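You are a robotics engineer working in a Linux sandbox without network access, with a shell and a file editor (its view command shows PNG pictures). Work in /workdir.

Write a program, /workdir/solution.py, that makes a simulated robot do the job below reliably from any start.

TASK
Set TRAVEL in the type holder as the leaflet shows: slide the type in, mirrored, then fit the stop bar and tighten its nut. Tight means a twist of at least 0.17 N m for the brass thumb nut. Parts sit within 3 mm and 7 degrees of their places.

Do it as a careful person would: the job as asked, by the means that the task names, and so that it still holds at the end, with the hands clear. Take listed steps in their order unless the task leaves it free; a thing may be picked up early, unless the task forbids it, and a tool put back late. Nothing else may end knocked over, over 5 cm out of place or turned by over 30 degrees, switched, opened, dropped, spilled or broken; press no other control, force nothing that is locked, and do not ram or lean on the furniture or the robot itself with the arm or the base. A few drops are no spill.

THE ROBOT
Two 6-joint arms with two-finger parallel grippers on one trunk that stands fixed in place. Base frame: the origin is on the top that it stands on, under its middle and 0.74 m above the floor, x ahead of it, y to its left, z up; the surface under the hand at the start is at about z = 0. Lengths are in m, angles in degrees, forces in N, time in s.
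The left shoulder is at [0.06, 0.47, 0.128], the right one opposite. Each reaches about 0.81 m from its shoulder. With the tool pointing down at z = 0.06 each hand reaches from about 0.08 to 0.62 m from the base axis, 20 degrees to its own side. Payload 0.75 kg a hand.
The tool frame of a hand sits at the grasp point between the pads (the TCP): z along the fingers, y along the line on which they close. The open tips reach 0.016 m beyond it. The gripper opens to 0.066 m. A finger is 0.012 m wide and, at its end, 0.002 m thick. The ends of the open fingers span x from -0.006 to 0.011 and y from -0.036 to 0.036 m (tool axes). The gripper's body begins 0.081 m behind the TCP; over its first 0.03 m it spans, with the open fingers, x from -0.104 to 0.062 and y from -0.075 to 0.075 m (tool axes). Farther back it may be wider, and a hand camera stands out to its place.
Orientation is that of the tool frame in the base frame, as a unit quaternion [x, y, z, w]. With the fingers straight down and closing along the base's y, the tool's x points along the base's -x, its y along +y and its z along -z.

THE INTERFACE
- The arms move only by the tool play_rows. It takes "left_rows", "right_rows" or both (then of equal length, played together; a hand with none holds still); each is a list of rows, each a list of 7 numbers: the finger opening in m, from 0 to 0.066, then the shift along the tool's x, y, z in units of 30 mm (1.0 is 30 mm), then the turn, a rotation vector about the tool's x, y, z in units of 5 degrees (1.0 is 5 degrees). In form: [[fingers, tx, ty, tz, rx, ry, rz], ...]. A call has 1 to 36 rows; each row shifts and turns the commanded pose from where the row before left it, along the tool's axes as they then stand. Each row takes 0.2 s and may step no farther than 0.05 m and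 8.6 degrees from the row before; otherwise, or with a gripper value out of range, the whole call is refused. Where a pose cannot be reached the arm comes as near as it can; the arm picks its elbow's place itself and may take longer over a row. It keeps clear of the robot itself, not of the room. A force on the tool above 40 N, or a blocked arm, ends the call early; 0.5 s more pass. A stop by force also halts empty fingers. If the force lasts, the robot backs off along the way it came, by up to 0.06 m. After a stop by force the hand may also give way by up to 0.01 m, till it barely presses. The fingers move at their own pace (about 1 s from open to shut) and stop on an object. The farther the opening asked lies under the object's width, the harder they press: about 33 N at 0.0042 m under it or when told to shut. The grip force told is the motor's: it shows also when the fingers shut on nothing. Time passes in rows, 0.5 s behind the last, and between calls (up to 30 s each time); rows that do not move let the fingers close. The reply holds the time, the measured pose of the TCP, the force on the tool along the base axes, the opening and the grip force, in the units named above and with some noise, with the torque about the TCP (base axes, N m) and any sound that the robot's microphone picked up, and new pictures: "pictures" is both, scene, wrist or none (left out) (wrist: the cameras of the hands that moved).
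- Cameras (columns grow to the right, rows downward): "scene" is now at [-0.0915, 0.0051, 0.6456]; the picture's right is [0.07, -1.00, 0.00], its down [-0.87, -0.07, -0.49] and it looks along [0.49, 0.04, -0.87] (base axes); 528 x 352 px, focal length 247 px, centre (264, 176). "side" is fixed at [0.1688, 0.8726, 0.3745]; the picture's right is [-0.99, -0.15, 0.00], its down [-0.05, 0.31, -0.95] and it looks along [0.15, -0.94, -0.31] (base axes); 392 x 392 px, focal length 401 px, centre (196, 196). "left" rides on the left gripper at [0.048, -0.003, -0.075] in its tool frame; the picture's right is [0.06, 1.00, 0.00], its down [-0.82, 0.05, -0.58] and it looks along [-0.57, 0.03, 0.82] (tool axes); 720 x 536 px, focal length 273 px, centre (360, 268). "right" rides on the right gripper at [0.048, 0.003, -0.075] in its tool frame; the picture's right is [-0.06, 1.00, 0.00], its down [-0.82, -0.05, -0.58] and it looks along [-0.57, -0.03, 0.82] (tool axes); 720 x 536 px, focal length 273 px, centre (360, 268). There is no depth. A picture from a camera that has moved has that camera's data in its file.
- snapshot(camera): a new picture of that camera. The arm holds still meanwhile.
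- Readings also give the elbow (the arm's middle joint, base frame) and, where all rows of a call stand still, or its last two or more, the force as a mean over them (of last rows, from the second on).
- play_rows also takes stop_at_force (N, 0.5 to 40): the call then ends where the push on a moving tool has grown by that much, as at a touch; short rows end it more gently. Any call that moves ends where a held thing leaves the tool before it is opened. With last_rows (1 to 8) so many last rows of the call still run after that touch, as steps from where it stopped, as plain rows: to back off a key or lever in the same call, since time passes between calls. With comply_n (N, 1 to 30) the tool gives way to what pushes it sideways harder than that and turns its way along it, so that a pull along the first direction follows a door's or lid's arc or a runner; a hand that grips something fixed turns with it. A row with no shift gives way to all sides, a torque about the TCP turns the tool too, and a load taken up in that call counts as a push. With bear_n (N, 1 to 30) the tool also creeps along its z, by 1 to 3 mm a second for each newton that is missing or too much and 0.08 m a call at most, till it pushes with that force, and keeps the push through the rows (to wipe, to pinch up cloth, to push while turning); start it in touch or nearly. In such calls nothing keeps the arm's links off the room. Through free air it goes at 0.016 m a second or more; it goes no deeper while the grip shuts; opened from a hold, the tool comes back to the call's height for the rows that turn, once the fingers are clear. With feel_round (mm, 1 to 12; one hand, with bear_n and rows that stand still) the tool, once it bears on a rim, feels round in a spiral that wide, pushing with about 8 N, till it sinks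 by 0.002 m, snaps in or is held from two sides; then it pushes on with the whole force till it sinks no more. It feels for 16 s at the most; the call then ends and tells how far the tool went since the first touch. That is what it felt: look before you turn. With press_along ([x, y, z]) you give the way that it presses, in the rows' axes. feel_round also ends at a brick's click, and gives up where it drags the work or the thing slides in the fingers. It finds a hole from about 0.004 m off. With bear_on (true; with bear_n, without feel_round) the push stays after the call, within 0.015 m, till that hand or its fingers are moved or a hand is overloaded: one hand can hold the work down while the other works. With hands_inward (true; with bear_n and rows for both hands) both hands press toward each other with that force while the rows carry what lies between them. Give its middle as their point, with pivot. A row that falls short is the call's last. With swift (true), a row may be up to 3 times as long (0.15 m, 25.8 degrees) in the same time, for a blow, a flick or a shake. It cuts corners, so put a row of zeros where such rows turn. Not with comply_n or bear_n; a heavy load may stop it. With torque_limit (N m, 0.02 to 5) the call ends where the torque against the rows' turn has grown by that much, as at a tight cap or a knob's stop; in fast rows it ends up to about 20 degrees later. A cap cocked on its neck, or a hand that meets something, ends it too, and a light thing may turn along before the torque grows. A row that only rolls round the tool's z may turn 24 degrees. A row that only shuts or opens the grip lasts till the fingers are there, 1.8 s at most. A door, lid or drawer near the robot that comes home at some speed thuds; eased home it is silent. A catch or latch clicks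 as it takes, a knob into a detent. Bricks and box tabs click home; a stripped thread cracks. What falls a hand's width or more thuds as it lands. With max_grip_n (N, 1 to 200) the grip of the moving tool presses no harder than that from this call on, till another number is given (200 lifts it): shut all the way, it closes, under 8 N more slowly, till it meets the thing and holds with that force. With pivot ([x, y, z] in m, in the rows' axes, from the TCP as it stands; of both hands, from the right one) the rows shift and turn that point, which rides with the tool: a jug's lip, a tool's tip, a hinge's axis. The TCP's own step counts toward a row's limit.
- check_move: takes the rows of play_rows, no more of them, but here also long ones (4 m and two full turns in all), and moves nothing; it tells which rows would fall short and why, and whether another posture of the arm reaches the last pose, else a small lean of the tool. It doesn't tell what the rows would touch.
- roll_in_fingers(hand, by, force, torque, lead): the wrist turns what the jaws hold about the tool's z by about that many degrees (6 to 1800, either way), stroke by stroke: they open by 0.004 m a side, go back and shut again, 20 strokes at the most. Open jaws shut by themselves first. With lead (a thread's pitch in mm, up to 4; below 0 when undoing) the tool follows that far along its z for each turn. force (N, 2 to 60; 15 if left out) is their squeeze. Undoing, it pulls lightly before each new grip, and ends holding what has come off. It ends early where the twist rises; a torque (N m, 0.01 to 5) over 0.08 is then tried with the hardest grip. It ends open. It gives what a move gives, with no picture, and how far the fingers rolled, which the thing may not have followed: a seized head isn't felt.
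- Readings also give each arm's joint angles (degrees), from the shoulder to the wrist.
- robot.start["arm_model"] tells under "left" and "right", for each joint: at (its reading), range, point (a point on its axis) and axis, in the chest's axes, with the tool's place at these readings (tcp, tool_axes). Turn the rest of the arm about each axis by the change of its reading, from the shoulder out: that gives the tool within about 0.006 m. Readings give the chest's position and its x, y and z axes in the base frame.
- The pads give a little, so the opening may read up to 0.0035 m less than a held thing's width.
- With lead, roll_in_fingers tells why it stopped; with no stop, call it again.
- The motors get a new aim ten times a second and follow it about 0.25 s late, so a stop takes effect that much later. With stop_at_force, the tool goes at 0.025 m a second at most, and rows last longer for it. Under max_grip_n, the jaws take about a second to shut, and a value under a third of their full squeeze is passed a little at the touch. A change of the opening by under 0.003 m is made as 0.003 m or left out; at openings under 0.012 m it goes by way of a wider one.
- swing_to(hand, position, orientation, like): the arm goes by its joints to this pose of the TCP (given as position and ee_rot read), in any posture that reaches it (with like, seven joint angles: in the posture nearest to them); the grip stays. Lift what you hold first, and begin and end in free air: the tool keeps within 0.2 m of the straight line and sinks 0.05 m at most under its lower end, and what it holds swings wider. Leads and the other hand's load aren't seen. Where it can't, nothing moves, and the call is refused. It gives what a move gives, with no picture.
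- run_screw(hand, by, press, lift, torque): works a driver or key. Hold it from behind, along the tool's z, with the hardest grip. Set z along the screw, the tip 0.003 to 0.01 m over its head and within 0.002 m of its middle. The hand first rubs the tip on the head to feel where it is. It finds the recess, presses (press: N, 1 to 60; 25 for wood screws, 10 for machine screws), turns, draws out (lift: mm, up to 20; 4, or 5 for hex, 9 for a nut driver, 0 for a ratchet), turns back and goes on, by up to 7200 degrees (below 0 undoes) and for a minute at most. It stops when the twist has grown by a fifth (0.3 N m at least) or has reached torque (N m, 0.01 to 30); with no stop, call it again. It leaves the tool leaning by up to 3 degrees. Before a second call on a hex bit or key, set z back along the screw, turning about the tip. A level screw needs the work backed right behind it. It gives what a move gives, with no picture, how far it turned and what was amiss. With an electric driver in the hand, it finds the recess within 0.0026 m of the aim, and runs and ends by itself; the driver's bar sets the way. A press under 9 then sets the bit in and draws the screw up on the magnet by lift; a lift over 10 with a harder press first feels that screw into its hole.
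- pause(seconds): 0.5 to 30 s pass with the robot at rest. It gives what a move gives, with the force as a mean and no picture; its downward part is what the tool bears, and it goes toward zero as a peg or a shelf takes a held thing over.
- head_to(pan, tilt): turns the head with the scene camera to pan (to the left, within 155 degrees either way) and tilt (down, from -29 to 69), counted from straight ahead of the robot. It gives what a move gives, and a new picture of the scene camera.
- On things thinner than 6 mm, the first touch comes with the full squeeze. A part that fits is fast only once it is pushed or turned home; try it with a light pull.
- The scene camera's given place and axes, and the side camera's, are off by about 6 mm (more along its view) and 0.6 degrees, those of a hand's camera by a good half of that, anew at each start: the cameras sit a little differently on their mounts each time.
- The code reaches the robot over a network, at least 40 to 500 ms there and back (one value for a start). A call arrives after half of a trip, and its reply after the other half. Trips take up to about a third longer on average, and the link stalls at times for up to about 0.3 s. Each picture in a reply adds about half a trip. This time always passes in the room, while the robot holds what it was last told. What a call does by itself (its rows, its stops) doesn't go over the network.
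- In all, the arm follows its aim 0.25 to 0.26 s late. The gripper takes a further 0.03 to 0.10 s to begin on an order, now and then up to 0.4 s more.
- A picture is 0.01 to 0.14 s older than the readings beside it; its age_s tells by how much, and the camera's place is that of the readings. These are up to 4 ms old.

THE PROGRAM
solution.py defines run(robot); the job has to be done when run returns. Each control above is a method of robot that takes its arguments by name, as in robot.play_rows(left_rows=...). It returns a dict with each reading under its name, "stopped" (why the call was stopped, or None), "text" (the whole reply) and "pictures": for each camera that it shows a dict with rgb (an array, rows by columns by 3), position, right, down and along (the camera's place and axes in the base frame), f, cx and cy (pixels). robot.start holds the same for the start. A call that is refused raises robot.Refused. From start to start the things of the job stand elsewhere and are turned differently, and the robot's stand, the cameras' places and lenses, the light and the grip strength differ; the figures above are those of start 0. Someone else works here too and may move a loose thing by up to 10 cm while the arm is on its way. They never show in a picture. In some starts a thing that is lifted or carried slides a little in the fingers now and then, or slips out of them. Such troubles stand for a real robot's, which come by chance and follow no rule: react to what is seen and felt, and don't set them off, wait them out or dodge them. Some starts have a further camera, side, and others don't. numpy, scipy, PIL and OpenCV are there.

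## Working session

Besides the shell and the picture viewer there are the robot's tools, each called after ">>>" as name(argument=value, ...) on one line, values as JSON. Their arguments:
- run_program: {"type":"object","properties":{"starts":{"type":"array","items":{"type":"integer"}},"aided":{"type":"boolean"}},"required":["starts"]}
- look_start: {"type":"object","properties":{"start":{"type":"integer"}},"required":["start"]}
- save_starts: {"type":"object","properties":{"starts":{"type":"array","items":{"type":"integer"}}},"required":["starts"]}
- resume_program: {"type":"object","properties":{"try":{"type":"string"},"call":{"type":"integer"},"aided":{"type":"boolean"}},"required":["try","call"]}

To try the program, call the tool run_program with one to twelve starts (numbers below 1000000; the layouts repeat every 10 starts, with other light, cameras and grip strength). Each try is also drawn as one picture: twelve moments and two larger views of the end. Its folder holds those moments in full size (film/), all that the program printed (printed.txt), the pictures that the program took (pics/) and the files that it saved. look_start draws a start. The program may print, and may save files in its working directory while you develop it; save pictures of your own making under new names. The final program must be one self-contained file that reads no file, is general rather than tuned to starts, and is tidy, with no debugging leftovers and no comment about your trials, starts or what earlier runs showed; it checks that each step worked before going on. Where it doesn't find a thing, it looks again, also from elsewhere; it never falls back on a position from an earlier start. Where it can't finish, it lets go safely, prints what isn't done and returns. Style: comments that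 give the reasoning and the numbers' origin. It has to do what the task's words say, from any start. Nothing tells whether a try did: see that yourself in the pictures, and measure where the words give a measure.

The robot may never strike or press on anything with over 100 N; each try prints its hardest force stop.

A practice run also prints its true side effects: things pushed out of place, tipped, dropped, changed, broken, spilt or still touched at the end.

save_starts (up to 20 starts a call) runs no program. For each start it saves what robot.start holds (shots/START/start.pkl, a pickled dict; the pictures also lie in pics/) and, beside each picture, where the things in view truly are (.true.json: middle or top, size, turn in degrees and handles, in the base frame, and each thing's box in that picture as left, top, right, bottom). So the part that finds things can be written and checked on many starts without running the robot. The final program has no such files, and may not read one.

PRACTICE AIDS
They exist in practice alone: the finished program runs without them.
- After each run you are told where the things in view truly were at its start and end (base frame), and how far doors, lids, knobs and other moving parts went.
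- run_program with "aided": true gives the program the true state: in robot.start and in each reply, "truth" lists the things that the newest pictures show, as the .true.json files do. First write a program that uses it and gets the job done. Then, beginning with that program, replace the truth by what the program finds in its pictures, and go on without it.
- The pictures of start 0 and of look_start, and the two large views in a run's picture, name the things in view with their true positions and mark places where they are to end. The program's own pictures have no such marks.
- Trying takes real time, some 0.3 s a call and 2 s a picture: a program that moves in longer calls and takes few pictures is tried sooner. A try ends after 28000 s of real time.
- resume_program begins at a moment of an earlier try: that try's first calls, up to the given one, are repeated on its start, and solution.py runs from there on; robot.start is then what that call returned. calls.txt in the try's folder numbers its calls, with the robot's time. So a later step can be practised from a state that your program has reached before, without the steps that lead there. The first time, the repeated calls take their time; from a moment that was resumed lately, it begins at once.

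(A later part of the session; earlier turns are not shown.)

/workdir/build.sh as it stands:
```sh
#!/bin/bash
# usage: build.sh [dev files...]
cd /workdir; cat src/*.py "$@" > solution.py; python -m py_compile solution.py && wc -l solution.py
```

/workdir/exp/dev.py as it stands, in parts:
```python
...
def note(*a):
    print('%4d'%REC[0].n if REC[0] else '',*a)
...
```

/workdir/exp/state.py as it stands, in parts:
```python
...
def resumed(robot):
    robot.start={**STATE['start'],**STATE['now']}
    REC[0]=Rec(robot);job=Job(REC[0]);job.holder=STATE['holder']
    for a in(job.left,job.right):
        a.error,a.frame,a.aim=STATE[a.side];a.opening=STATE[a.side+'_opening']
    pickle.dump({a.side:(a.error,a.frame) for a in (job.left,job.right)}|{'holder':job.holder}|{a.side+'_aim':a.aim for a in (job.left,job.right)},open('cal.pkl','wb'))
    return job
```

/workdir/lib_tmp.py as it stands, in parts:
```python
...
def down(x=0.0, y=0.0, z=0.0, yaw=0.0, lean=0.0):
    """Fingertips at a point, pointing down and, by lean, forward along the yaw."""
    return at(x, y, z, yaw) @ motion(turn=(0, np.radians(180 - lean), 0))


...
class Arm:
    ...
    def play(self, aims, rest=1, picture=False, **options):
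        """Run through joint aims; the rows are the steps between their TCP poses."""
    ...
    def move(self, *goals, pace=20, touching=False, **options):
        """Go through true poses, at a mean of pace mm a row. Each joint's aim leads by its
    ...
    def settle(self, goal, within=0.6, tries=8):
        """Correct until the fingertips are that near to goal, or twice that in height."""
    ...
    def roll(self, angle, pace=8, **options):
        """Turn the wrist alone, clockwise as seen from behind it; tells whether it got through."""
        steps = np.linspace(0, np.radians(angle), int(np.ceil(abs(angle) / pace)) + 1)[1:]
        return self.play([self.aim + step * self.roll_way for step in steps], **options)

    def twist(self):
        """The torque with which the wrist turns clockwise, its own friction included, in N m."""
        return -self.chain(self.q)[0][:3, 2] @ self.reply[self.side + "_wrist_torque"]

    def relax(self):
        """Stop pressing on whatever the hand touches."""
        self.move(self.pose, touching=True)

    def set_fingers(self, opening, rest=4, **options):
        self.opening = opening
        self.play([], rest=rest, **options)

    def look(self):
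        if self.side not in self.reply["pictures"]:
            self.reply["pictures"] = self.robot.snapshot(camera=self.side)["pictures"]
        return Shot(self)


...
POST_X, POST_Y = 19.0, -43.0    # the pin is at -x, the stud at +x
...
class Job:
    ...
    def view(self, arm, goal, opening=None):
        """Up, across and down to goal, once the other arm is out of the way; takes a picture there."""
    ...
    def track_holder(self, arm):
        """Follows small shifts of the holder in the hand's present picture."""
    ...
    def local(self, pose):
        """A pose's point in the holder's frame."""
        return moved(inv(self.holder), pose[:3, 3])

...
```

```bash
cd /workdir && cat src/60_job.py; cat exp/rec.py exp/dev.py; cat mkresume.py; cat exp/r2.py
```

```text
# --------------------------------------------------------------------- job

# The leaflet's order, from the closed end of the channel.
LINE = [LETTERS[name] for name in ("ornament", *"LEVART", "ornament")] + [SPACER]
TRAY = 4.0          # height of the trays' felt
CLEAR = 62.0        # fingertips this high carry any part over the stud
STAGE_Y = -100.0    # where parts are set down on the landing
OVER_RAILS = RAILS + 5      # fingertips this high clear the rails and reach 6 mm down a type's body

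# Views of the holder for calibration, in its frame: x, y, z, yaw, lean.
VIEWS = {
    "left": [(30, 0, 150, 0, 0), (10, 40, 90, 0, 15), (35, -50, 80, 0, -10), (0, 60, 110, -90, 0),
             (0, -30, 75, -90, 0), (20, 110, 100, -40, 0), (0, 0, 120, 60, 10), (0, -70, 75, 90, 0),
             (0, -80, 60, 0, 0)],
    "right": [(0, -170, 150, 90, 20), (0, -120, 80, 90, 25), (-30, -160, 110, 135, 10),
              (30, -160, 110, 45, 10), (20, -190, 120, 0, 0), (0, -200, 80, 90, 0)],
}
OVERVIEW = {"left": down(320, 160, 230), "right": down(310, -60, 230, 60, 10)}
PARK = {"left": down(290, 400, 150), "right": down(240, -260, 200)}
# Middles of the patches of the table that are searched for parts, each in one picture.
PATCHES = [(x, y) for y in (450, 350, -100, 0, 100, 250, -200) for x in (230, 370)]


class Job:
    def __init__(self, robot):
        self.robot = robot
        self.left, self.right = Arm(robot, "left"), Arm(robot, "right")
        self.holder = None
        self.known = []         # parts that lie about, with their poses

    # ---- moving

    def rise(self, arm):
        if arm.pose[2, 3] < CLEAR - 4:
            arm.move(at(z=CLEAR - arm.pose[2, 3]) @ arm.pose, pace=8, rest=0)

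    def view(self, arm, goal, opening=None):
        """Up, across and down to goal, once the other arm is out of the way; takes a picture there."""
        other = self.right if arm is self.left else self.left
        if norm(gap(other.pose, PARK[other.side])[:3]) > 20:
            self.rise(other)
            other.move(PARK[other.side])
        if norm(gap(arm.pose, goal)[:2]) > 5 or opening is not None:
            self.rise(arm)
            arm.opening = opening or arm.opening
            if goal[2, 3] < CLEAR - 4:
                arm.move(at(z=CLEAR - goal[2, 3]) @ goal, rest=0)
        arm.move(goal, picture=True)
        return arm.look()

    # ---- seeing

    def calibrate(self, arm):
        shot = self.view(arm, OVERVIEW[arm.side])
        arm.error[SEAT][:3] = match_fingers(shot)
        holder, sights = spot_holder(shot), []
        for view in [None] + VIEWS[arm.side]:
            if view is not None:
                if arm.joints_for(holder @ down(*view)) is None:
                    continue
                shot = self.view(arm, holder @ down(*view))
            rough = len(sights) < 4
            pose, share, count = match_holder(shot, holder, 15 if rough else 6, 5 if rough else 2)
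            if share > 0.5 and count > 40:
                sights.append((shot, pose))
                holder, _ = calibrate(arm, sights, holder, closely=False)
        holder, shares = calibrate(arm, sights, holder, closely=True)
        note("cal", arm.side, holder[:2, 3], yaw_of(holder), np.array(shares[:len(sights)]))  # DEV
        if self.holder is None:
            self.holder = holder
        arm.frame = self.holder @ inv(holder)

    def track_holder(self, arm):
        """Follows small shifts of the holder in the hand's present picture."""
        shot = arm.look()
        to_camera = inv(shot.camera()) @ self.holder
        numbers, [(share, count)] = fit([(shot, FILLED_HOLDER, lambda n: nudged(to_camera, n))], np.zeros(6),
                                        np.r_[2, 2, 0.01, 1e-4, 1e-4, 0.01], (8, 4, 2))
        note("      holder", numbers[:2], round(np.degrees(numbers[5]), 2), round(share, 2), count)  # DEV
        if share < 0.6:
            raise Trouble("the holder is not where it was")
        self.holder = self.holder @ at(*numbers[:2], 0, np.degrees(numbers[5]))

    def local(self, pose):
        """A pose's point in the holder's frame."""
        return moved(inv(self.holder), pose[:3, 3])

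    def search(self, wanted, patches):
        """Looks at one patch after another until the wanted parts are known."""
        for x, y in patches:
            missing = {part for part in wanted if wanted.count(part) > sum(p is part for p, _ in self.known)}
            if not missing:
                return
            arm, side = (self.left, 1) if y > 60 else (self.right, -1)
            shot = self.view(arm, down(x, y - 10 * side, 130, -90 * side), OPEN)
            for part in missing:
                for score, pose in identify(shot, part, (x, y), (95, 75), TRAY):
                    if all(norm(gap(pose, other)[:2]) > 15 for _, other in self.known):
                        note("found", part.name, pose[:3, 3], round(yaw_of(pose)), round(score, 2))  # DEV
                        self.known.append((part, pose))

    # ---- handling

    def grasps(self, part, pose, place):
        """Ways to take a part, best first: arm, fingertips in the part's frame, width there,
        and the part's next place in the holder's frame."""
        height = {BAR: 5, NUT: 8}.get(part, 12)
        quarter = 90 if part is BAR else 0
        if part is NUT:
            yaws = np.array([0, -45, -90, 45]) - yaw_of(pose)
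        else:
            yaws = sorted((quarter, quarter + 180), key=lambda yaw: abs(wrapped(yaw_of(pose) + yaw + 30)))
        for yaw in yaws:
            grip = down(0, 0, height, yaw)
            if part is NUT:
                grip = grip @ motion((TIP[0], 0, 0))
            yield self.left, grip, 2 * part.half[0 if part is BAR else 1], (
                place if part.period == 360 else place @ at(yaw=quarter - yaw))
        yaw = 90 - yaw_of(pose)
        if part is not NUT:
            yaw -= wrapped(yaw - 90 + quarter, 180)
        yield self.right, down(0, 0, height + 1, yaw, 20), 2 * part.half[1 if part is BAR else 0], (
            at(0, STAGE_Y, LANDING, 90 - yaw))

    def pick(self, part, pose, place):
        """Takes a part up. Gives the arm, the part's pose in the hand and its next place."""
        for _ in range(3):
            for arm, grip, width, goal in self.grasps(part, pose, place):
                lookout = at(z=CLEAR - (pose @ grip)[2, 3]) @ pose @ grip
                if arm.joints_for(lookout) is not None:
                    break
            else:
                raise Trouble("neither hand reaches the " + part.name)
            found = identify(self.view(arm, lookout, min(OPEN, width + 18)), part, pose[:2, 3], 50, pose[2, 3])
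            if not found:
                raise Trouble("the %s is not where it was" % part.name)
            seen, before = facing(found[0][1], pose, part), pose
            note("   look", arm.side, part.name, gap(before, seen)[:3], round(yaw_of(seen) - yaw_of(before), 1), round(found[0][0], 2))  # DEV
            pose = seen
            if norm(gap(before, pose)[:2]) < 8 and abs(wrapped(yaw_of(pose) - yaw_of(before))) < 8:
                break
        arm.move(at(z=part.top + 4 - grip[2, 3]) @ pose @ grip, pace=8, picture=True)
        pose = self.see(arm, part, pose)
        arm.move(pose @ grip, pace=4)
        arm.settle(pose @ grip, 0.9)
        arm.set_fingers(0, rest=5)
        note("   width", arm.width - width, arm.reply[arm.side + "_grip_force"])  # DEV
        if not -3.5 < arm.width - width < 1:
            raise Trouble("the fingers did not close squarely on the " + part.name)
        return arm, inv(arm.pose) @ pose, goal

    def see(self, arm, part, pose, sigma=STANDING):
        seen = track(arm.look(), part, pose, sigma)
        if seen is None:
            raise Trouble("the %s is not where it should be" % part.name)
        return facing(seen, pose, part)

    def hover(self, arm, part, held, place, height):
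        """Brings the held part that high over its place, and sees both again."""
        self.view(arm, at(z=height) @ self.holder @ place @ inv(held))
        self.track_holder(arm)
        return inv(arm.pose) @ self.see(arm, part, arm.pose @ held, HANGING)

    def put(self, arm, part, held, place, release):
        held = self.hover(arm, part, held, place, CLEAR - (place @ inv(held))[2, 3])
        goal = self.holder @ place @ inv(held)
        arm.move(at(z=4) @ goal, pace=8)
        arm.settle(at(z=3) @ goal, 0.8)
        arm.move(at(z=-1) @ goal, pace=2, touching=True)
        note("   down", gap(arm.pose, goal)[:3])  # DEV
        arm.relax()
        arm.set_fingers(release)
        note("   released", gap(arm.pose, goal)[:3], arm.width - release)  # DEV

    def fetch(self, part, place):
        """Gets a part into the left hand; the right one passes it over by way of the landing."""
        pose = self.known.pop([p for p, _ in self.known].index(part))[1]
        arm, held, goal = self.pick(part, pose, place)
        if arm is self.right:
            self.put(arm, part, held, goal, arm.width + 16)
            arm, held, goal = self.pick(part, self.holder @ goal, place)
        return held, goal

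    def slide(self, part, fingers, start, end):
        """Takes the fingers along the channel in steps, each of which puts the course right.
        The first ones are short, since joints turn back there."""
        arm = self.left
        for y in [start + 3, start + 9, *np.arange(start + 25, end - 5, 20), end]:
            arm.move(fingers(y), pace=5, picture=y == end)
            note("      slide", gap(arm.pose, fingers(y))[:3])  # DEV
            if norm(gap(arm.pose, fingers(y))[:3]) > 6:
                raise Trouble("the %s jams in the channel" % part.name)
        self.track_holder(arm)
        return self.local(self.see(arm, part, self.holder @ at(0, end - 1, LANDING)))[1]

    def thread(self, part, held, place, depth):
        arm = self.left
        held = self.hover(arm, part, held, place, CLEAR - (place @ inv(held))[2, 3])
        top = STUD_TOP - place[2, 3]
        held = self.hover(arm, part, held, place, top + 4)
        goal = self.holder @ place @ inv(held)
        for z in np.arange(top + 2, top - depth - 0.1, -1.5):
            arm.settle(at(z=z) @ goal, 0.5, tries=6 if z > top else 1)
            note("   thread", z, gap(arm.pose, at(z=z) @ goal)[:3], arm.reply["left_contact_force"])  # DEV
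            if gap(arm.pose, at(z=z) @ goal)[2] < -3.5:
                break
        arm.look()  # DEV
        return held

    def set_bar(self):
        arm = self.left
        held, place = self.fetch(BAR, at(0, POST_Y, RAILS))
        held = self.thread(BAR, held, place, 21)
        arm.relax()
        arm.set_fingers(OPEN, picture=True)
        self.see(arm, BAR, self.holder @ place)

    def set_nut(self):
        arm = self.left
        held, place = self.fetch(NUT, at(POST_X, POST_Y, RAILS + BAR.top))
        held = self.thread(NUT, held, place, 9)

    def set_type(self, part, home):
        arm, half = self.left, part.half[1]
        held, place = self.fetch(part, at(0, STAGE_Y, LANDING))
        self.put(arm, part, held, place, 2 * half + 2.5)
        y = self.slide(part, lambda y: self.holder @ down(0, y, OVER_RAILS), STAGE_Y, max(-42, home - 14))

        def pusher(y, z=0):
            return self.holder @ motion((0, y - half, OVER_RAILS + z), (np.radians(15), 0, 0)) @ down(y=OPEN / 2)

        arm.move(at(z=16) @ arm.pose, pace=8)
        arm.opening = OPEN
        arm.move(pusher(y - 5, 16), pace=8)
        arm.move(pusher(y - 5), pace=5)
        for step in np.linspace(y - 5, home - 3, 4)[1:]:
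            arm.move(pusher(step), pace=3)
        for over in (0.5, 1.5, 3):
            arm.move(pusher(home + over), pace=2, touching=True, picture=True)
            note("   push", gap(arm.pose, pusher(home))[:3], arm.reply["left_contact_force"])  # DEV
            self.track_holder(arm)
            if self.local(self.see(arm, part, self.holder @ at(0, home, LANDING)))[1] > home - 0.6:
                break
        arm.move(pusher(home - 4), pace=4)

    def run(self):
        self.calibrate(self.left)
        self.calibrate(self.right)
        self.search(LINE + [BAR, NUT], PATCHES)
        y = END_Y
        for part in LINE:
            note("==", part.name)  # DEV
            self.set_type(part, y - part.half[1])
            y -= 2 * part.half[1]
        for view in ((0, -60, 55, 90, 0), (0, -40, 55, 0, 0), (0, -30, 55, -90, 0), (19, -50, 50, 45, 0)):  # DEV
            self.view(self.left, self.holder @ down(*view))  # DEV
        self.set_bar()
        self.set_nut()


import pickle, numpy as np, cv2
class Rec:
    def __init__(s,robot):
        s.r=robot;s.start=robot.start;s.Refused=robot.Refused;s.f=open('log.pkl','wb');s.tag='';s.n=-1
        s.dump('start',{},robot.start)
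    def dump(s,name,kw,o):
        s.n+=1;o=dict(o);o['pictures']={c:{**p,'rgb':cv2.imencode('.png',p['rgb'])[1]} for c,p in o.get('pictures',{}).items()}
        pickle.dump((name,kw,o,s.tag),s.f);s.f.flush()
    def __getattr__(s,name):
        def f(**kw):
            o=getattr(s.r,name)(**kw);s.last=o;s.dump(name,kw,o);return o
        return f

import traceback,time
np.set_printoptions(precision=2,suppress=True,linewidth=200,legacy='1.25')
REC=[None]
def note(*a):
    print('%4d'%REC[0].n if REC[0] else '',*a)
def run(robot):
    REC[0]=Rec(robot);job=Job(REC[0])
    try: job.run()
    finally:
        print('cpu',time.process_time())
        pickle.dump({a.side:(a.error,a.frame) for a in (job.left,job.right)}|{'holder':job.holder},open('cal.pkl','wb'))
"""mkresume.py run call : writes exp/state.py with the job's state after that call"""
from lag import *
import base64
run,call=sys.argv[1],int(sys.argv[2])
L,A,H=arms(run);st={'start':{k:v for k,v in L[0][2].items() if k not in('pictures','truth')},'holder':H}
for s in A:
    D=[d for d in lagdata(run,s) if d['i']<=call];st[s]=(A[s].error,A[s].frame,D[-1]['aims'][-1])
    st[s+'_opening']=[1000*kw[s+'_rows'][-1][0] for n,kw,o,t in L[1:call+1] if kw.get(s+'_rows')][-1:];st[s+'_opening']=(st[s+'_opening']+[66])[0]
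st['now']={k:v for k,v in [o for n,kw,o,t in L[:call+1] if n!='snapshot'][-1].items() if k not in('pictures','truth')}|{'pictures':{}}
open('exp/state.py','w').write('\nimport base64,pickle\nSTATE=pickle.loads(base64.b64decode(%r))\n'%base64.b64encode(pickle.dumps(st)).decode()+'''
def resumed(robot):
    robot.start={**STATE['start'],**STATE['now']}
    REC[0]=Rec(robot);job=Job(REC[0]);job.holder=STATE['holder']
    for a in(job.left,job.right):
        a.error,a.frame,a.aim=STATE[a.side];a.opening=STATE[a.side+'_opening']
    pickle.dump({a.side:(a.error,a.frame) for a in (job.left,job.right)}|{'holder':job.holder}|{a.side+'_aim':a.aim for a in (job.left,job.right)},open('cal.pkl','wb'))
    return job
''')
def run(robot):
    job=resumed(robot);a=job.left
    def tr():
        a.look();T=job.robot.last.get('truth',[])
        return [(t['centre'],t['yaw']) for t in T if 'nut' in t['name'] or 'holder' in t['name']]
    def tw():
        r=[a.twist()]
        for _ in range(3): a.play([],rest=1);r.append(a.twist())
        return np.array(r)
    def st(*x):
        r=tw();note(*x,r,'tw %.3f j7 %.1f w %.1f g %.1f'%(r.mean(),np.degrees(a.q[5]),a.width,a.reply['left_grip_force']),job.local(a.pose),a.reply['left_contact_force'],a.reply['stopped'])
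    a.set_fingers(34)
    for z,yaw in((41,0),(36,0),(26,0)):
        job.view(a,job.holder@down(POST_X,POST_Y,60,yaw),34);job.track_holder(a);job.track_holder(a)
        g=job.holder@down(POST_X,POST_Y,z,yaw);a.move(g,pace=4);a.settle(g,.6)
        a.set_fingers(0,rest=6,max_grip_n=200);a.relax();st('grip',z);note(tr());w=a.width
        for c in range(12):
            a.roll(2,rest=1);st(c)
            if a.width<w-1.2:break
        a.set_fingers(32);note(tr())
        g=a.pose;a.set_fingers(0,rest=6);a.roll(-16,pace=2);a.set_fingers(32);note('undone',tr())
```

View /workdir/start0/pics/000_scene.png

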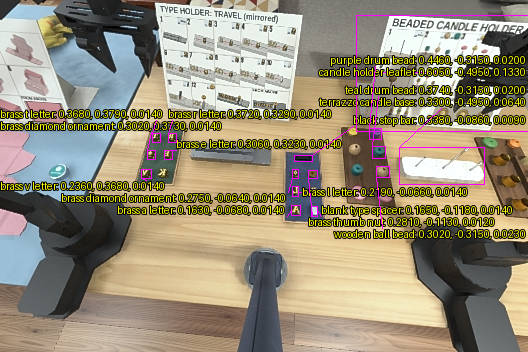

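```bash
cd /workdir && ls runs runs/015_start3 runs/014_start3 && cat runs/015_start3/printed.txt | head -70; cat fakearm.py logs.py show.py lay.py; python lay.py
```

```text
runs:
002_start4
003_start0
004_start0
004_start14
005_start8
006_start28
007_start3
008_start3
009_start3
009_start4
010_start3
010_start4
011_start3
012_start3
013_start3
014_start3
015_start3

runs/014_start3:
cal.pkl
calls.txt
film
film.png
log.pkl
pics
printed.txt
solution.py

runs/015_start3:
cal.pkl
calls.txt
film
film.png
log.pkl
pics
printed.txt
solution.py
   3       holder [-0.86  1.41] -0.55 0.81 195
   3       holder [0. 0.] -0.0 0.81 195
   8       settle 4 [ 0.06  0.01 -0.29] [ 0.09  0.09 -0.27]
  13 grip 41 [ 0.03  0.03  0.02 -0.01] tw 0.020 j7 52.2 w 23.7 g 22.3 [ 19.43 -43.08  41.29] [-0.8, 0.4, -0.3] None
  14 [([0.348, 0.139, 0.039], -85.0), ([0.329, 0.183, 0.02], -90.0)]
  18 0 [0.09 0.03 0.04 0.04] tw 0.048 j7 50.4 w 23.7 g 23.4 [ 19.24 -42.99  41.39] [-0.3, 0.6, 1.1] None
  22 1 [0.08 0.11 0.09 0.1 ] tw 0.091 j7 48.7 w 23.6 g 23.0 [ 19.75 -43.01  41.49] [-0.3, -0.2, 0.3] None
  26 2 [ 0.07  0.03  0.05 -0.02] tw 0.034 j7 46.5 w 23.4 g 22.5 [ 19.56 -42.87  41.48] [-0.5, 0.1, -0.2] None
  30 3 [ 0.03 -0.01 -0.   -0.03] tw -0.003 j7 44.2 w 23.2 g 23.1 [ 19.36 -42.91  41.5 ] [-1.0, 1.8, 0.1] None
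  34 4 [ 0.01 -0.01  0.01 -0.01] tw -0.000 j7 42.6 w 23.1 g 23.1 [ 19.7  -42.98  41.58] [-0.3, -0.2, 0.1] None
  38 5 [0.09 0.05 0.04 0.03] tw 0.053 j7 40.5 w 22.9 g 23.0 [ 19.63 -42.98  41.57] [-0.1, 0.4, -0.5] None
  42 6 [0.12 0.1  0.11 0.11] tw 0.106 j7 38.6 w 22.9 g 22.7 [ 19.43 -43.    41.69] [0.0, -1.7, 0.1] None
  46 7 [0.12 0.11 0.09 0.07] tw 0.100 j7 36.4 w 22.9 g 23.3 [ 19.34 -43.05  41.71] [0.1, -1.2, 0.1] None
  50 8 [0.2  0.15 0.12 0.11] tw 0.142 j7 34.7 w 22.9 g 22.8 [ 19.4  -43.02  41.69] [1.6, -2.1, 0.6] None
  54 9 [0.21 0.16 0.13 0.12] tw 0.158 j7 32.5 w 22.9 g 23.4 [ 19.34 -43.02  41.68] [-0.7, -1.0, 0.2] None
  58 10 [0.2  0.17 0.18 0.23] tw 0.199 j7 30.6 w 22.9 g 22.9 [ 19.25 -43.    41.8 ] [-1.0, 0.0, 0.4] None
  62 11 [0.29 0.23 0.22 0.17] tw 0.227 j7 29.1 w 23.1 g 23.7 [ 19.28 -43.04  41.79] [-1.2, 0.3, -0.4] None
  64 [([0.348, 0.14, 0.039], -93.0), ([0.329, 0.183, 0.02], -90.0)]
  68 undone [([0.348, 0.139, 0.039], -82.0), ([0.329, 0.183, 0.02], -90.0)]
  70       holder [0.16 0.05] 0.03 0.82 201
  70       holder [0. 0.] -0.0 0.82 201
  74       settle 3 [ 0.01 -0.13 -0.01] [-0.15  0.1  -0.03]
  79 grip 36 [-0.04 -0.07 -0.02 -0.03] tw -0.039 j7 52.1 w 23.7 g 23.0 [ 18.29 -42.88  36.01] [0.3, -1.2, 0.2] None
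  80 [([0.348, 0.139, 0.039], -82.0), ([0.329, 0.183, 0.02], -90.0)]
  84 0 [ 0.06  0.03  0.01 -0.  ] tw 0.023 j7 50.0 w 23.6 g 23.1 [ 18.2  -42.87  36.11] [0.3, -0.7, 0.5] None
  88 1 [ 0.02  0.02  0.04 -0.02] tw 0.014 j7 48.2 w 23.4 g 22.9 [ 18.08 -42.8   36.13] [0.0, 0.7, 0.3] None
  92 2 [0.06 0.03 0.02 0.01] tw 0.030 j7 46.4 w 23.2 g 22.4 [ 18.43 -42.8   36.11] [0.7, -1.7, -0.1] None
  96 3 [0.09 0.11 0.11 0.08] tw 0.096 j7 44.5 w 23.1 g 22.7 [ 18.31 -42.78  36.12] [-0.8, -0.3, 1.1] None
 100 4 [ 0.11  0.06  0.06 -0.01] tw 0.053 j7 42.4 w 23.1 g 23.1 [ 18.24 -42.82  36.12] [0.7, -1.1, 0.9] None
 104 5 [0.08 0.08 0.08 0.05] tw 0.070 j7 40.7 w 23.1 g 23.5 [ 18.26 -42.7   36.12] [0.0, -1.9, -0.7] None
 108 6 [0.13 0.07 0.1  0.09] tw 0.094 j7 38.3 w 23.1 g 22.8 [ 18.16 -42.7   36.13] [-1.5, 0.0, 0.3] None
 112 7 [0.16 0.1  0.04 0.07] tw 0.091 j7 36.7 w 23.1 g 23.0 [ 18.09 -42.63  36.13] [-0.5, -1.6, -0.2] None
 116 8 [0.19 0.14 0.15 0.13] tw 0.149 j7 34.9 w 23.1 g 23.2 [ 18.13 -42.74  36.03] [0.4, -1.7, 0.6] None
 120 9 [0.17 0.16 0.15 0.15] tw 0.159 j7 32.6 w 23.1 g 23.3 [ 18.03 -42.61  36.14] [-1.0, 1.3, -0.4] None
 124 10 [0.29 0.16 0.18 0.11] tw 0.184 j7 30.9 w 23.1 g 23.9 [ 18.07 -42.63  36.14] [0.5, -0.9, 0.1] None
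 128 11 [0.27 0.22 0.25 0.17] tw 0.227 j7 28.6 w 23.1 g 23.2 [ 18.13 -42.63  36.14] [-0.3, -1.0, -0.1] None
 130 [([0.348, 0.14, 0.039], -94.0), ([0.329, 0.183, 0.02], -90.0)]
 134 undone [([0.348, 0.14, 0.039], -81.0), ([0.329, 0.183, 0.02], -90.0)]
 136       holder [-0.23  0.37] 0.04 0.81 198
 136       holder [-0.  0.] 0.0 0.81 198
 139       settle 2 [-0.38  0.39  0.11] [0.08 0.02 0.06]
 144 grip 26 [ 0.01 -0.02 -0.04 -0.03] tw -0.021 j7 51.8 w 21.9 g 22.9 [ 19.31 -43.42  26.07] [-1.1, -0.3, 0.6] None
 145 [([0.348, 0.14, 0.039], -81.0), ([0.329, 0.183, 0.02], -90.0)]
 149 0 [ 0.07  0.03  0.04 -0.01] tw 0.033 j7 49.8 w 21.7 g 23.2 [ 19.22 -43.33  25.97] [-1.5, 0.9, -0.6] None
 153 1 [0.05 0.06 0.01 0.03] tw 0.036 j7 48.2 w 21.5 g 23.7 [ 19.46 -43.43  25.85] [0.5, -1.2, -0.5] None
 157 2 [-0.01  0.   -0.01 -0.03] tw -0.011 j7 46.0 w 21.3 g 22.9 [ 19.35 -43.44  25.86] [-1.5, 2.1, -0.1] None
 161 3 [0.07 0.1  0.07 0.07] tw 0.075 j7 44.5 w 21.1 g 23.0 [ 19.59 -43.41  25.74] [1.7, -2.3, 0.3] None
 165 4 [0.11 0.11 0.08 0.06] tw 0.091 j7 42.2 w 21.1 g 23.2 [ 19.19 -43.42  25.86] [-1.3, 0.6, 0.8] None
 169 5 [0.12 0.1  0.09 0.05] tw 0.088 j7 40.1 w 21.1 g 22.8 [ 19.19 -43.48  25.88] [0.5, -1.3, -0.2] None
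 173 6 [0.19 0.14 0.13 0.11] tw 0.146 j7 38.8 w 21.1 g 23.1 [ 19.24 -43.45  25.85] [-0.5, -1.1, -0.3] None
 177 7 [0.17 0.1  0.12 0.09] tw 0.119 j7 36.1 w 21.1 g 22.6 [ 19.15 -43.44  25.77] [-0.1, -1.5, 0.4] None
 181 8 [0.19 0.15 0.17 0.12] tw 0.159 j7 34.9 w 21.1 g 22.9 [ 19.2  -43.39  25.74] [0.3, -1.1, 0.6] None
 185 9 [0.19 0.12 0.12 0.12] tw 0.135 j7 32.3 w 21.1 g 23.3 [ 19.12 -43.43  25.76] [0.5, -1.4, 0.1] None
 189 10 [0.23 0.27 0.2  0.16] tw 0.215 j7 30.1 w 21.1 g 22.8 [ 19.44 -43.29  25.68] [1.2, -0.5, 0.4] None
 193 11 [0.16 0.15 0.17 0.18] tw 0.168 j7 28.8 w 21.1 g 23.5 [ 19.4  -43.23  25.65] [1.5, -2.4, 0.6] None
 195 [([0.348, 0.14, 0.039], -95.0), ([0.329, 0.183, 0.02], -90.0)]
 199 undone [([0.348, 0.14, 0.039], -81.0), ([0.329, 0.183, 0.02], -90.0)]
import importlib,sys,glob,pickle,types
import numpy as np
from logs import load,pic
np.set_printoptions(precision=2,suppress=True,linewidth=200)
def lib():
    src=''.join(open(f).read() for f in sorted(glob.glob('/workdir/src/*.py')))
    open('/workdir/lib_tmp.py','w').write(src+'\ndef note(*a): print(*a)\n')
    import lib_tmp;return lib_tmp
S=lib()
def mkarm(start,side):
    return S.Arm(types.SimpleNamespace(start=start),side)
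def shot(arm,o):
    o=dict(o);p=o['pictures'][arm.side]
    o['pictures']={arm.side:pic(p) if p['rgb'].ndim<3 else p};arm.read(o);return S.Shot(arm)
def draw(sh,items,box=None,k=1,gamma=1):
    import cv2
    im=(255*(sh.rgb[...,::-1]/255.)**gamma).astype(np.uint8);x0,y0=0,0
    if box is not None: x0,y0,x1,y1=[int(v) for v in box];im=cv2.copyMakeBorder(im,200,200,200,200,0)[y0+200:y1+200,x0+200:x1+200]
    im=cv2.resize(im,None,fx=k,fy=k,interpolation=cv2.INTER_CUBIC)
    for P,M in items:
        for u in sh.project(S.moved(M,P)):
            cv2.circle(im,tuple(np.int32(((u-[x0,y0]+.5)*k-.5)*16)),16 if k>1 else 10,(255,0,255),-1,cv2.LINE_AA,4)
    return im
def arms(run):
    L=load(run);c=pickle.load(open(f'/workdir/runs/{run}/cal.pkl','rb'));A={}
    for s in('left','right'):
        A[s]=mkarm(L[0][2],s);A[s].error,A[s].frame=c[s]
    return L,A,c['holder']
import pickle,cv2,numpy as np
def load(run):
    out=[];f=open(f'/workdir/runs/{run}/log.pkl','rb')
    while True:
        try: out.append(pickle.load(f))
        except (EOFError,pickle.UnpicklingError): break
    return out
def pic(p):
    return {**p,'rgb':cv2.imdecode(p['rgb'],1)}
"""show.py run first last [box] : montage of wrist pictures"""
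from fakearm import *
import cv2,sys
run=sys.argv[1];L=load(run);idx=[i for i,(n,k,o,t) in enumerate(L) if o.get('pictures') and i]
sel=sys.argv[2]
if ':' in sel: a,b=sel.split(':');idx=[i for i in idx if int(a)<=i<=int(b or 1e9)]
else: idx=[int(v) for v in sel.split(',')]
box=tuple(map(int,sys.argv[3].split(','))) if len(sys.argv)>3 else (260,110,470,290);k=float(sys.argv[4]) if len(sys.argv)>4 else 2
ims=[]
for i in idx:
    p=L[i][2]['pictures'];im=pic(p.get('left') or p.get('right') or list(p.values())[0])['rgb'][box[1]:box[3],box[0]:box[2],::-1]
    im=cv2.resize((255*(im/255.)**.7).astype(np.uint8),None,fx=k,fy=k,interpolation=cv2.INTER_CUBIC);cv2.putText(im,str(i),(3,16),0,.55,(255,0,255),2);ims.append(im)
n=max(1,1700//ims[0].shape[1]);n=min(n,len(ims));ims+=[np.zeros_like(ims[0])]*(-len(ims)%n)
cv2.imwrite('v/a.png',np.vstack([np.hstack(ims[i:i+n]) for i in range(0,len(ims),n)]))
import json,glob
for s in range(20):
    seen={}
    for f in glob.glob(f'/workdir/shots/{s}/pics/*.true.json'):
        for t in json.load(open(f))['things']:
            if any(k in t['name'] for k in('brass','spacer','stop bar','type holder')): seen[t['name'],tuple(t['centre'])]=t
    if s<12: print(s,' '.join('%s(%d,%d,%d)'%(k[0].replace('brass ','').replace(' letter','').replace('blank type ','')[:7],round(k[1][0]*1000),round(k[1][1]*1000),v['yaw']+90) for k,v in sorted(seen.items())))
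0 black s(338,-86,92) spacer(165,-118,2) a(163,-68,2) diamond(275,-64,2) diamond(302,373,5) e(306,323,5) l(219,-66,2) r(372,329,5) t(368,379,5) thumb n(281,-113,-88) v(236,368,5)
1 black s(414,-63,97) spacer(244,-109,7) a(238,-60,7) diamond(284,465,8) diamond(349,-46,7) e(291,415,8) l(293,-53,7) r(357,424,8) t(350,474,8) thumb n(359,-95,-83) v(219,455,8)
2 black s(406,-62,77) spacer(231,-47,-13) a(242,2,-13) diamond(274,440,-7) diamond(352,-23,-13) e(269,390,-7) l(297,-11,-13) r(334,383,-7) t(340,432,-7) thumb n(344,-73,257) v(209,447,-7)
3 black s(351,-19,89) spacer(176,-41,-1) a(177,9,-1) diamond(289,7,-1) diamond(315,461,-17) e(300,413,-17) l(233,8,-1) r(364,393,-17) t(378,441,-17) thumb n(292,-43,269) v(252,480,-17)
4 black s(420,-101,92) spacer(247,-132,2) a(245,-82,2) diamond(321,386,6) diamond(357,-78,2) e(327,336,6) k(261,330,6) l(301,-80,2) p(303,-130,2) r(392,343,6) t(387,393,6) thumb n(363,-128,-88) v(256,379,6) steel t(330,132,0)
5 black s(337,-82,93) spacer(164,-115,3) a(162,-65,3) diamond(274,-60,3) diamond(305,394,-18) e(289,346,-18) l(218,-62,3) p(220,-112,3) r(352,326,-18) t(368,373,-18) thumb n(280,-110,-87) v(242,414,-18) steel t(330,132,0)
6 black s(331,-22,109) spacer(175,-103,19) a(159,-56,19) diamond(264,-19,19) diamond(284,420,10) e(293,370,10) l(211,-37,19) r(358,382,10) t(349,431,10) thumb n(285,-65,-71) v(219,408,10)
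7 black s(383,-81,94) spacer(211,-117,4) a(208,-67,4) diamond(261,401,-13) diamond(320,-60,4) e(250,352,-13) l(264,-64,4) r(314,338,-13) t(325,386,-13) thumb n(327,-110,-86) v(197,416,-13)
8 black s(347,-41,94) spacer(175,-78,4) a(172,-28,4) diamond(284,-21,4) diamond(286,458,6) e(291,408,6) k(225,401,6) l(228,-24,4) p(231,-74,4) r(357,415,6) t(351,465,6) thumb n(291,-70,-86) v(220,451,6)
9 black s(409,-44,97) spacer(240,-90,7) a(233,-41,7) diamond(296,447,-17) diamond(344,-27,7) e(281,399,-17) l(289,-34,7) p(295,-83,7) r(344,380,-17) t(359,427,-17) thumb n(355,-76,-83) v(233,467,-17) steel t(330,182,0)
10 black s(338,-86,92) spacer(165,-118,2) a(163,-68,2) diamond(275,-64,2) diamond(302,373,5) e(306,323,5) k(240,318,5) l(219,-66,2) p(221,-116,2) r(372,329,5) t(368,378,5) thumb n(281,-113,-88) v(236,368,5) steel t(330,132,0)
11 black s(414,-63,97) spacer(244,-110,7) a(238,-60,7) diamond(285,464,8) diamond(349,-46,7) e(291,415,8) l(293,-53,7) p(300,-103,7) r(357,424,8) t(350,474,8) thumb n(359,-95,-83) v(219,455,8) steel t(330,182,0)
```

```bash
cd /workdir && cat > exp/r3.py <<'EOF'
def run(robot):
    job=resumed(robot);a=job.left
    def tr():
        a.look();T=job.robot.last.get('truth',[])
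        return [(t['centre'],t['yaw']) for t in T if 'nut' in t['name'] or 'holder' in t['name']]
    def tw():
        r=[a.twist()]
        for _ in range(3): a.play([],rest=1);r.append(a.twist())
        a.play([],rest=6);r.append(a.twist())
        return np.array(r)
    def st(*x):
        r=tw();note(*x,r,'tw %.3f j7 %.1f lag %.2f w %.1f g %.1f'%(r.mean(),np.degrees(a.q[5]),np.degrees(a.q[5]-a.aim[5]),a.width,a.reply['left_grip_force']),job.local(a.pose),a.reply['left_contact_force'],a.reply['stopped'])
    a.set_fingers(34)
    for z,yaw in((38,0),(38,0)):
        job.view(a,job.holder@down(POST_X,POST_Y,60,yaw),34);job.track_holder(a);job.track_holder(a)
        g=job.holder@down(POST_X,POST_Y,z,yaw);a.move(g,pace=4);a.settle(g,.6)
        a.set_fingers(0,rest=6,max_grip_n=200);a.relax();st('grip',z);note(tr());w=a.width
        for c in range(14):
            a.roll(3,rest=1);st(c);note(tr())
            if a.width<w-1.5:break
        a.set_fingers(32);note(tr())
EOF
./build.sh exp/rec.py exp/dev.py exp/state.py exp/r3.py
```

```text
1093 solution.py
```

>>> resume_program(try="014_start3", call=469, aided=true)

```text
start 3: the program ran to its end; ended at 1072 s after 202 calls; force stops 0; side effects: none; picture: runs/016_start3/film.png
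truly, at the start (base frame, m): brass diamond ornament middle [0.315, 0.461, 0.014], turned -107.0 degrees; brass l letter middle [0.233, 0.008, 0.014], turned -91.0 degrees; brass e letter middle [0.3, 0.413, 0.014], turned -107.0 degrees; brass v letter middle [0.252, 0.48, 0.014], turned -107.0 degrees; brass a letter middle [0.177, 0.009, 0.014], turned -91.0 degrees; brass r letter middle [0.364, 0.393, 0.014], turned -107.0 degrees; brass t letter middle [0.378, 0.441, 0.014], turned -107.0 degrees; brass diamond ornament middle [0.289, 0.007, 0.014], turned -91.0 degrees; blank type spacer middle [0.176, -0.041, 0.014], turned -91.0 degrees; black stop bar middle [0.351, -0.019, 0.009], turned -1.0 degrees; brass thumb nut middle [0.292, -0.043, 0.012], turned 179.0 degrees; terrazzo candle base middle [0.33, -0.445, 0.064], turned -90.0 degrees; candle holder leaflet middle [0.605, -0.445, 0.133], turned -90.0 degrees; green saucer bead middle [0.446, -0.625, 0.016], turned -90.0 degrees; teal drum bead middle [0.374, -0.265, 0.02], turned -90.0 degrees; beeswax candle middle [0.374, -0.697, 0.051], turned -90.0 degrees
truly, at the end (base frame, m): brass diamond ornament middle [0.33, 0.287, 0.024], turned -91.0 degrees; brass l letter middle [0.329, 0.272, 0.024], turned -91.0 degrees; brass e letter middle [0.329, 0.257, 0.024], turned -91.0 degrees; brass v letter middle [0.329, 0.239, 0.024], turned -91.0 degrees; brass a letter middle [0.329, 0.22, 0.024], turned -91.0 degrees; brass r letter middle [0.329, 0.201, 0.024], turned -91.0 degrees; brass t letter middle [0.329, 0.183, 0.024], turned -91.0 degrees; brass diamond ornament middle [0.329, 0.168, 0.024], turned -91.0 degrees; blank type spacer middle [0.328, 0.155, 0.024], turned -91.0 degrees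; black stop bar middle [0.329, 0.139, 0.027], turned 90.0 degrees; brass thumb nut middle [0.348, 0.14, 0.039], turned -102.0 degrees; steel type holder middle [0.329, 0.183, 0.02], turned -91.0 degrees; blue type tray middle [0.262, -0.018, 0.004], turned -91.0 degrees; wooden ball bead middle [0.302, -0.265, 0.023], turned -90.0 degrees; pink saucer bead middle [0.23, -0.265, 0.016], turned -90.0 degrees; teal drum bead middle [0.302, -0.193, 0.02], turned -90.0 degrees
46.7 lag 0.46 w 23.8 g 23.4 [ 18.47 -43.09  38.25] [-1.2, -0.5, 0.5] None
 128 [([0.348, 0.139, 0.039], -100.0), ([0.329, 0.183, 0.02], -91.0)]
 133 2 [0.22 0.21 0.18 0.14 0.13] tw 0.176 j7 43.2 lag -0.09 w 24.0 g 23.4 [ 18.27 -42.99  38.26] [-0.5, 0.9, -1.0] None
 134 [([0.348, 0.139, 0.039], -100.0), ([0.329, 0.183, 0.02], -91.0)]
 139 3 [0.16 0.11 0.09 0.13 0.1 ] tw 0.114 j7 40.1 lag -0.10 w 24.0 g 22.6 [ 18.24 -43.03  38.34] [1.7, -1.0, -0.4] None
 140 [([0.348, 0.139, 0.039], -100.0), ([0.329, 0.183, 0.02], -91.0)]
 145 4 [0.1  0.1  0.08 0.09 0.04] tw 0.086 j7 37.2 lag -0.03 w 23.8 g 22.5 [ 17.81 -42.88  38.37] [-0.4, 0.6, 0.3] None
 146 [([0.348, 0.139, 0.039], -100.0), ([0.329, 0.183, 0.02], -91.0)]
 151 5 [0.07 0.06 0.07 0.01 0.03] tw 0.047 j7 34.0 lag -0.27 w 23.8 g 23.2 [ 17.87 -42.83  38.37] [0.0, -1.2, 0.0] None
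 152 [([0.348, 0.139, 0.039], -100.0), ([0.329, 0.183, 0.02], -91.0)]
 157 6 [ 0.04 -0.01  0.05 -0.    0.02] tw 0.020 j7 31.4 lag 0.20 w 23.6 g 22.5 [ 18.29 -42.98  38.13] [0.5, -1.1, -0.6] None
 158 [([0.348, 0.139, 0.039], -100.0), ([0.329, 0.183, 0.02], -91.0)]
 163 7 [ 0.05  0.    0.01 -0.01  0.01] tw 0.016 j7 28.4 lag 0.14 w 23.2 g 23.5 [ 17.79 -42.73  38.16] [0.7, 0.1, -0.4] None
 164 [([0.348, 0.139, 0.039], -100.0), ([0.329, 0.183, 0.02], -91.0)]
 169 8 [0.14 0.11 0.11 0.1  0.07] tw 0.102 j7 25.2 lag -0.01 w 23.1 g 22.8 [ 17.67 -42.69  38.35] [-0.5, -1.2, 1.4] None
 170 [([0.348, 0.139, 0.039], -100.0), ([0.329, 0.183, 0.02], -91.0)]
 175 9 [0.23 0.17 0.2  0.15 0.11] tw 0.175 j7 22.6 lag 0.32 w 23.1 g 22.8 [ 17.51 -42.55  38.36] [0.4, 0.1, 0.4] None
 176 [([0.348, 0.14, 0.039], -100.0), ([0.329, 0.183, 0.02], -91.0)]
 181 10 [0.31 0.22 0.22 0.21 0.2 ] tw 0.229 j7 19.4 lag 0.20 w 23.2 g 23.0 [ 17.94 -42.74  38.35] [0.6, -1.7, -0.3] None
 182 [([0.348, 0.14, 0.039], -101.0), ([0.329, 0.183, 0.02], -91.0)]
 187 11 [0.26 0.21 0.2  0.22 0.16] tw 0.212 j7 16.3 lag 0.07 w 23.6 g 22.6 [ 17.47 -42.4   38.37] [-2.5, 0.7, 0.1] None
 188 [([0.348, 0.14, 0.039], -101.0), ([0.329, 0.183, 0.02], -91.0)]
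 193 12 [0.26 0.26 0.21 0.15 0.13] tw 0.199 j7 13.7 lag 0.46 w 23.7 g 23.0 [ 18.   -42.69  38.35] [-0.1, 0.0, 1.0] None
 194 [([0.348, 0.14, 0.039], -101.0), ([0.329, 0.183, 0.02], -91.0)]
 199 13 [0.27 0.21 0.19 0.15 0.17] tw 0.200 j7 11.1 lag 0.82 w 23.8 g 22.8 [ 18.14 -42.64  38.32] [-0.4, 0.1, -0.9] None
 200 [([0.348, 0.14, 0.039], -102.0), ([0.329, 0.183, 0.02], -91.0)]
 202 [([0.348, 0.14, 0.039], -102.0), ([0.329, 0.183, 0.02], -91.0)]
```

```bash
cd /workdir && cat runs/016_start3/printed.txt; grep -o "max_grip\|grip.*" runs/016_start3/calls.txt | head -3; python show.py 016_start3 14,74,98,104,116,122,128,152,170,200 230,90,500,330 1.2
```

```text
   3       holder [-0.86  1.26] -0.45 0.81 195
   3       holder [-0.  0.] -0.0 0.81 195
  12       settle 7 [-0.54 -0.15  0.41] [0.08 0.22 0.03]
  18 grip 38 [-0.    0.01 -0.03 -0.02 -0.  ] tw -0.008 j7 52.0 lag -0.35 w 23.8 g 23.0 [ 18.86 -43.04  37.43] [-1.4, 0.8, -1.3] None
  19 [([0.348, 0.139, 0.039], -85.0), ([0.329, 0.183, 0.02], -90.0)]
  24 0 [0.1  0.02 0.04 0.05 0.04] tw 0.047 j7 49.1 lag -0.17 w 23.7 g 23.1 [ 18.74 -43.02  37.45] [-0.8, 0.6, 0.9] None
  25 [([0.348, 0.139, 0.039], -85.0), ([0.329, 0.183, 0.02], -90.0)]
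  30 1 [ 0.06 -0.02 -0.02 -0.03  0.02] tw 0.003 j7 46.1 lag -0.22 w 23.6 g 22.8 [ 18.78 -43.01  37.45] [-0.4, -0.3, -0.1] None
  31 [([0.348, 0.139, 0.039], -85.0), ([0.329, 0.183, 0.02], -90.0)]
  36 2 [ 0.05  0.    0.    0.02 -0.02] tw 0.014 j7 43.3 lag 0.00 w 23.2 g 22.9 [ 18.46 -42.91  37.56] [-0.9, 0.8, -2.4] None
  37 [([0.348, 0.139, 0.039], -85.0), ([0.329, 0.183, 0.02], -90.0)]
  42 3 [0.16 0.1  0.05 0.07 0.03] tw 0.079 j7 40.2 lag -0.09 w 23.1 g 23.1 [ 18.91 -43.    37.56] [-0.9, 0.4, -0.1] None
  43 [([0.348, 0.139, 0.039], -85.0), ([0.329, 0.183, 0.02], -90.0)]
  48 4 [0.11 0.09 0.07 0.12 0.05] tw 0.087 j7 37.3 lag 0.04 w 23.1 g 23.1 [ 18.81 -42.94  37.57] [-1.2, -0.4, -2.1] None
  49 [([0.348, 0.139, 0.039], -88.0), ([0.329, 0.183, 0.02], -90.0)]
  54 5 [0.16 0.11 0.13 0.1  0.13] tw 0.125 j7 34.6 lag 0.34 w 23.1 g 23.3 [ 18.93 -42.92  37.53] [0.0, -0.9, 2.5] None
  55 [([0.348, 0.139, 0.039], -90.0), ([0.329, 0.183, 0.02], -90.0)]
  60 6 [0.21 0.14 0.13 0.16 0.09] tw 0.148 j7 31.2 lag -0.07 w 23.1 g 23.6 [ 18.73 -42.85  37.56] [-1.4, 0.3, -2.3] None
  61 [([0.348, 0.139, 0.039], -92.0), ([0.329, 0.183, 0.02], -90.0)]
  66 7 [0.26 0.21 0.22 0.13 0.16] tw 0.199 j7 28.8 lag 0.53 w 23.1 g 23.2 [ 18.78 -42.76  37.55] [-2.3, 2.0, -2.2] None
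  67 [([0.348, 0.139, 0.039], -94.0), ([0.329, 0.183, 0.02], -90.0)]
  72 8 [0.27 0.18 0.2  0.15 0.11] tw 0.181 j7 25.5 lag 0.20 w 23.1 g 23.0 [ 18.83 -42.56  37.67] [-1.5, 1.6, -0.9] None
  73 [([0.348, 0.139, 0.039], -96.0), ([0.329, 0.183, 0.02], -90.0)]
  78 9 [0.34 0.24 0.23 0.19 0.2 ] tw 0.243 j7 22.7 lag 0.35 w 23.2 g 22.8 [ 18.91 -42.6   37.76] [-0.5, 0.0, -3.0] None
  79 [([0.348, 0.139, 0.039], -98.0), ([0.329, 0.183, 0.02], -90.0)]
  84 10 [0.34 0.27 0.17 0.18 0.16] tw 0.221 j7 19.1 lag -0.19 w 23.2 g 23.3 [ 18.88 -42.54  37.79] [-0.6, -1.8, -1.3] None
  85 [([0.348, 0.139, 0.039], -99.0), ([0.329, 0.183, 0.02], -90.0)]
  90 11 [0.26 0.24 0.19 0.17 0.18] tw 0.211 j7 16.8 lag 0.49 w 23.6 g 22.5 [ 18.96 -42.56  37.77] [-0.7, -0.3, -3.1] None
  91 [([0.348, 0.139, 0.039], -100.0), ([0.329, 0.183, 0.02], -90.0)]
  96 12 [0.22 0.19 0.14 0.16 0.16] tw 0.178 j7 13.3 lag 0.02 w 23.8 g 22.6 [ 19.2  -43.12  37.67] [-0.5, -0.5, -3.8] None
  97 [([0.348, 0.139, 0.039], -100.0), ([0.329, 0.183, 0.02], -90.0)]
 102 13 [0.18 0.15 0.16 0.1  0.09] tw 0.133 j7 10.3 lag 0.01 w 23.8 g 22.8 [ 19.38 -43.34  37.63] [0.3, -1.9, 1.9] None
 103 [([0.348, 0.139, 0.039], -100.0), ([0.329, 0.183, 0.02], -90.0)]
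 105 [([0.348, 0.139, 0.039], -100.0), ([0.329, 0.183, 0.02], -90.0)]
 107       holder [0.19 0.35] -0.13 0.81 199
 107       holder [0. 0.] 0.0 0.81 199
 109       settle 1 [ 0.28 -0.19  0.35] [-0.13 -0.13  0.03]
 115 grip 38 [ 0.04 -0.03  0.01  0.02  0.  ] tw 0.010 j7 51.8 lag -0.40 w 23.6 g 22.7 [ 18.24 -43.2   38.05] [-1.4, 1.5, -0.4] None
 116 [([0.348, 0.139, 0.039], -100.0), ([0.329, 0.183, 0.02], -90.0)]
 121 0 [0.23 0.22 0.16 0.13 0.11] tw 0.168 j7 49.2 lag 0.01 w 23.8 g 23.1 [ 18.01 -43.09  38.27] [-1.1, 1.4, -0.7] None
 122 [([0.348, 0.139, 0.039], -100.0), ([0.329, 0.183, 0.02], -91.0)]
 127 1 [0.24 0.19 0.12 0.17 0.17] tw 0.176 j7 46.7 lag 0.46 w 23.8 g 23.4 [ 18.47 -43.09  38.25] [-1.2, -0.5, 0.5] None
 128 [([0.348, 0.139, 0.039], -100.0), ([0.329, 0.183, 0.02], -91.0)]
 133 2 [0.22 0.21 0.18 0.14 0.13] tw 0.176 j7 43.2 lag -0.09 w 24.0 g 23.4 [ 18.27 -42.99  38.26] [-0.5, 0.9, -1.0] None
 134 [([0.348, 0.139, 0.039], -100.0), ([0.329, 0.183, 0.02], -91.0)]
 139 3 [0.16 0.11 0.09 0.13 0.1 ] tw 0.114 j7 40.1 lag -0.10 w 24.0 g 22.6 [ 18.24 -43.03  38.34] [1.7, -1.0, -0.4] None
 140 [([0.348, 0.139, 0.039], -100.0), ([0.329, 0.183, 0.02], -91.0)]
 145 4 [0.1  0.1  0.08 0.09 0.04] tw 0.086 j7 37.2 lag -0.03 w 23.8 g 22.5 [ 17.81 -42.88  38.37] [-0.4, 0.6, 0.3] None
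 146 [([0.348, 0.139, 0.039], -100.0), ([0.329, 0.183, 0.02], -91.0)]
 151 5 [0.07 0.06 0.07 0.01 0.03] tw 0.047 j7 34.0 lag -0.27 w 23.8 g 23.2 [ 17.87 -42.83  38.37] [0.0, -1.2, 0.0] None
 152 [([0.348, 0.139, 0.039], -100.0), ([0.329, 0.183, 0.02], -91.0)]
 157 6 [ 0.04 -0.01  0.05 -0.    0.02] tw 0.020 j7 31.4 lag 0.20 w 23.6 g 22.5 [ 18.29 -42.98  38.13] [0.5, -1.1, -0.6] None
 158 [([0.348, 0.139, 0.039], -100.0), ([0.329, 0.183, 0.02], -91.0)]
 163 7 [ 0.05  0.    0.01 -0.01  0.01] tw 0.016 j7 28.4 lag 0.14 w 23.2 g 23.5 [ 17.79 -42.73  38.16] [0.7, 0.1, -0.4] None
 164 [([0.348, 0.139, 0.039], -100.0), ([0.329, 0.183, 0.02], -91.0)]
 169 8 [0.14 0.11 0.11 0.1  0.07] tw 0.102 j7 25.2 lag -0.01 w 23.1 g 22.8 [ 17.67 -42.69  38.35] [-0.5, -1.2, 1.4] None
 170 [([0.348, 0.139, 0.039], -100.0), ([0.329, 0.183, 0.02], -91.0)]
 175 9 [0.23 0.17 0.2  0.15 0.11] tw 0.175 j7 22.6 lag 0.32 w 23.1 g 22.8 [ 17.51 -42.55  38.36] [0.4, 0.1, 0.4] None
 176 [([0.348, 0.14, 0.039], -100.0), ([0.329, 0.183, 0.02], -91.0)]
 181 10 [0.31 0.22 0.22 0.21 0.2 ] tw 0.229 j7 19.4 lag 0.20 w 23.2 g 23.0 [ 17.94 -42.74  38.35] [0.6, -1.7, -0.3] None
 182 [([0.348, 0.14, 0.039], -101.0), ([0.329, 0.183, 0.02], -91.0)]
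 187 11 [0.26 0.21 0.2  0.22 0.16] tw 0.212 j7 16.3 lag 0.07 w 23.6 g 22.6 [ 17.47 -42.4   38.37] [-2.5, 0.7, 0.1] None
 188 [([0.348, 0.14, 0.039], -101.0), ([0.329, 0.183, 0.02], -91.0)]
 193 12 [0.26 0.26 0.21 0.15 0.13] tw 0.199 j7 13.7 lag 0.46 w 23.7 g 23.0 [ 18.   -42.69  38.35] [-0.1, 0.0, 1.0] None
 194 [([0.348, 0.14, 0.039], -101.0), ([0.329, 0.183, 0.02], -91.0)]
 199 13 [0.27 0.21 0.19 0.15 0.17] tw 0.200 j7 11.1 lag 0.82 w 23.8 g 22.8 [ 18.14 -42.64  38.32] [-0.4, 0.1, -0.9] None
 200 [([0.348, 0.14, 0.039], -102.0), ([0.329, 0.183, 0.02], -91.0)]
 202 [([0.348, 0.14, 0.039], -102.0), ([0.329, 0.183, 0.02], -91.0)]Traceback (most recent call last):
  File "/workdir/show.py", line 11, in <module>
    p=L[i][2]['pictures'];im=pic(p.get('left') or p.get('right') or list(p.values())[0])['rgb'][box[1]:box[3],box[0]:box[2],::-1]
                                                                    ~~~~~~~~~~~~~~~~^^^
IndexError: list index out of range
```

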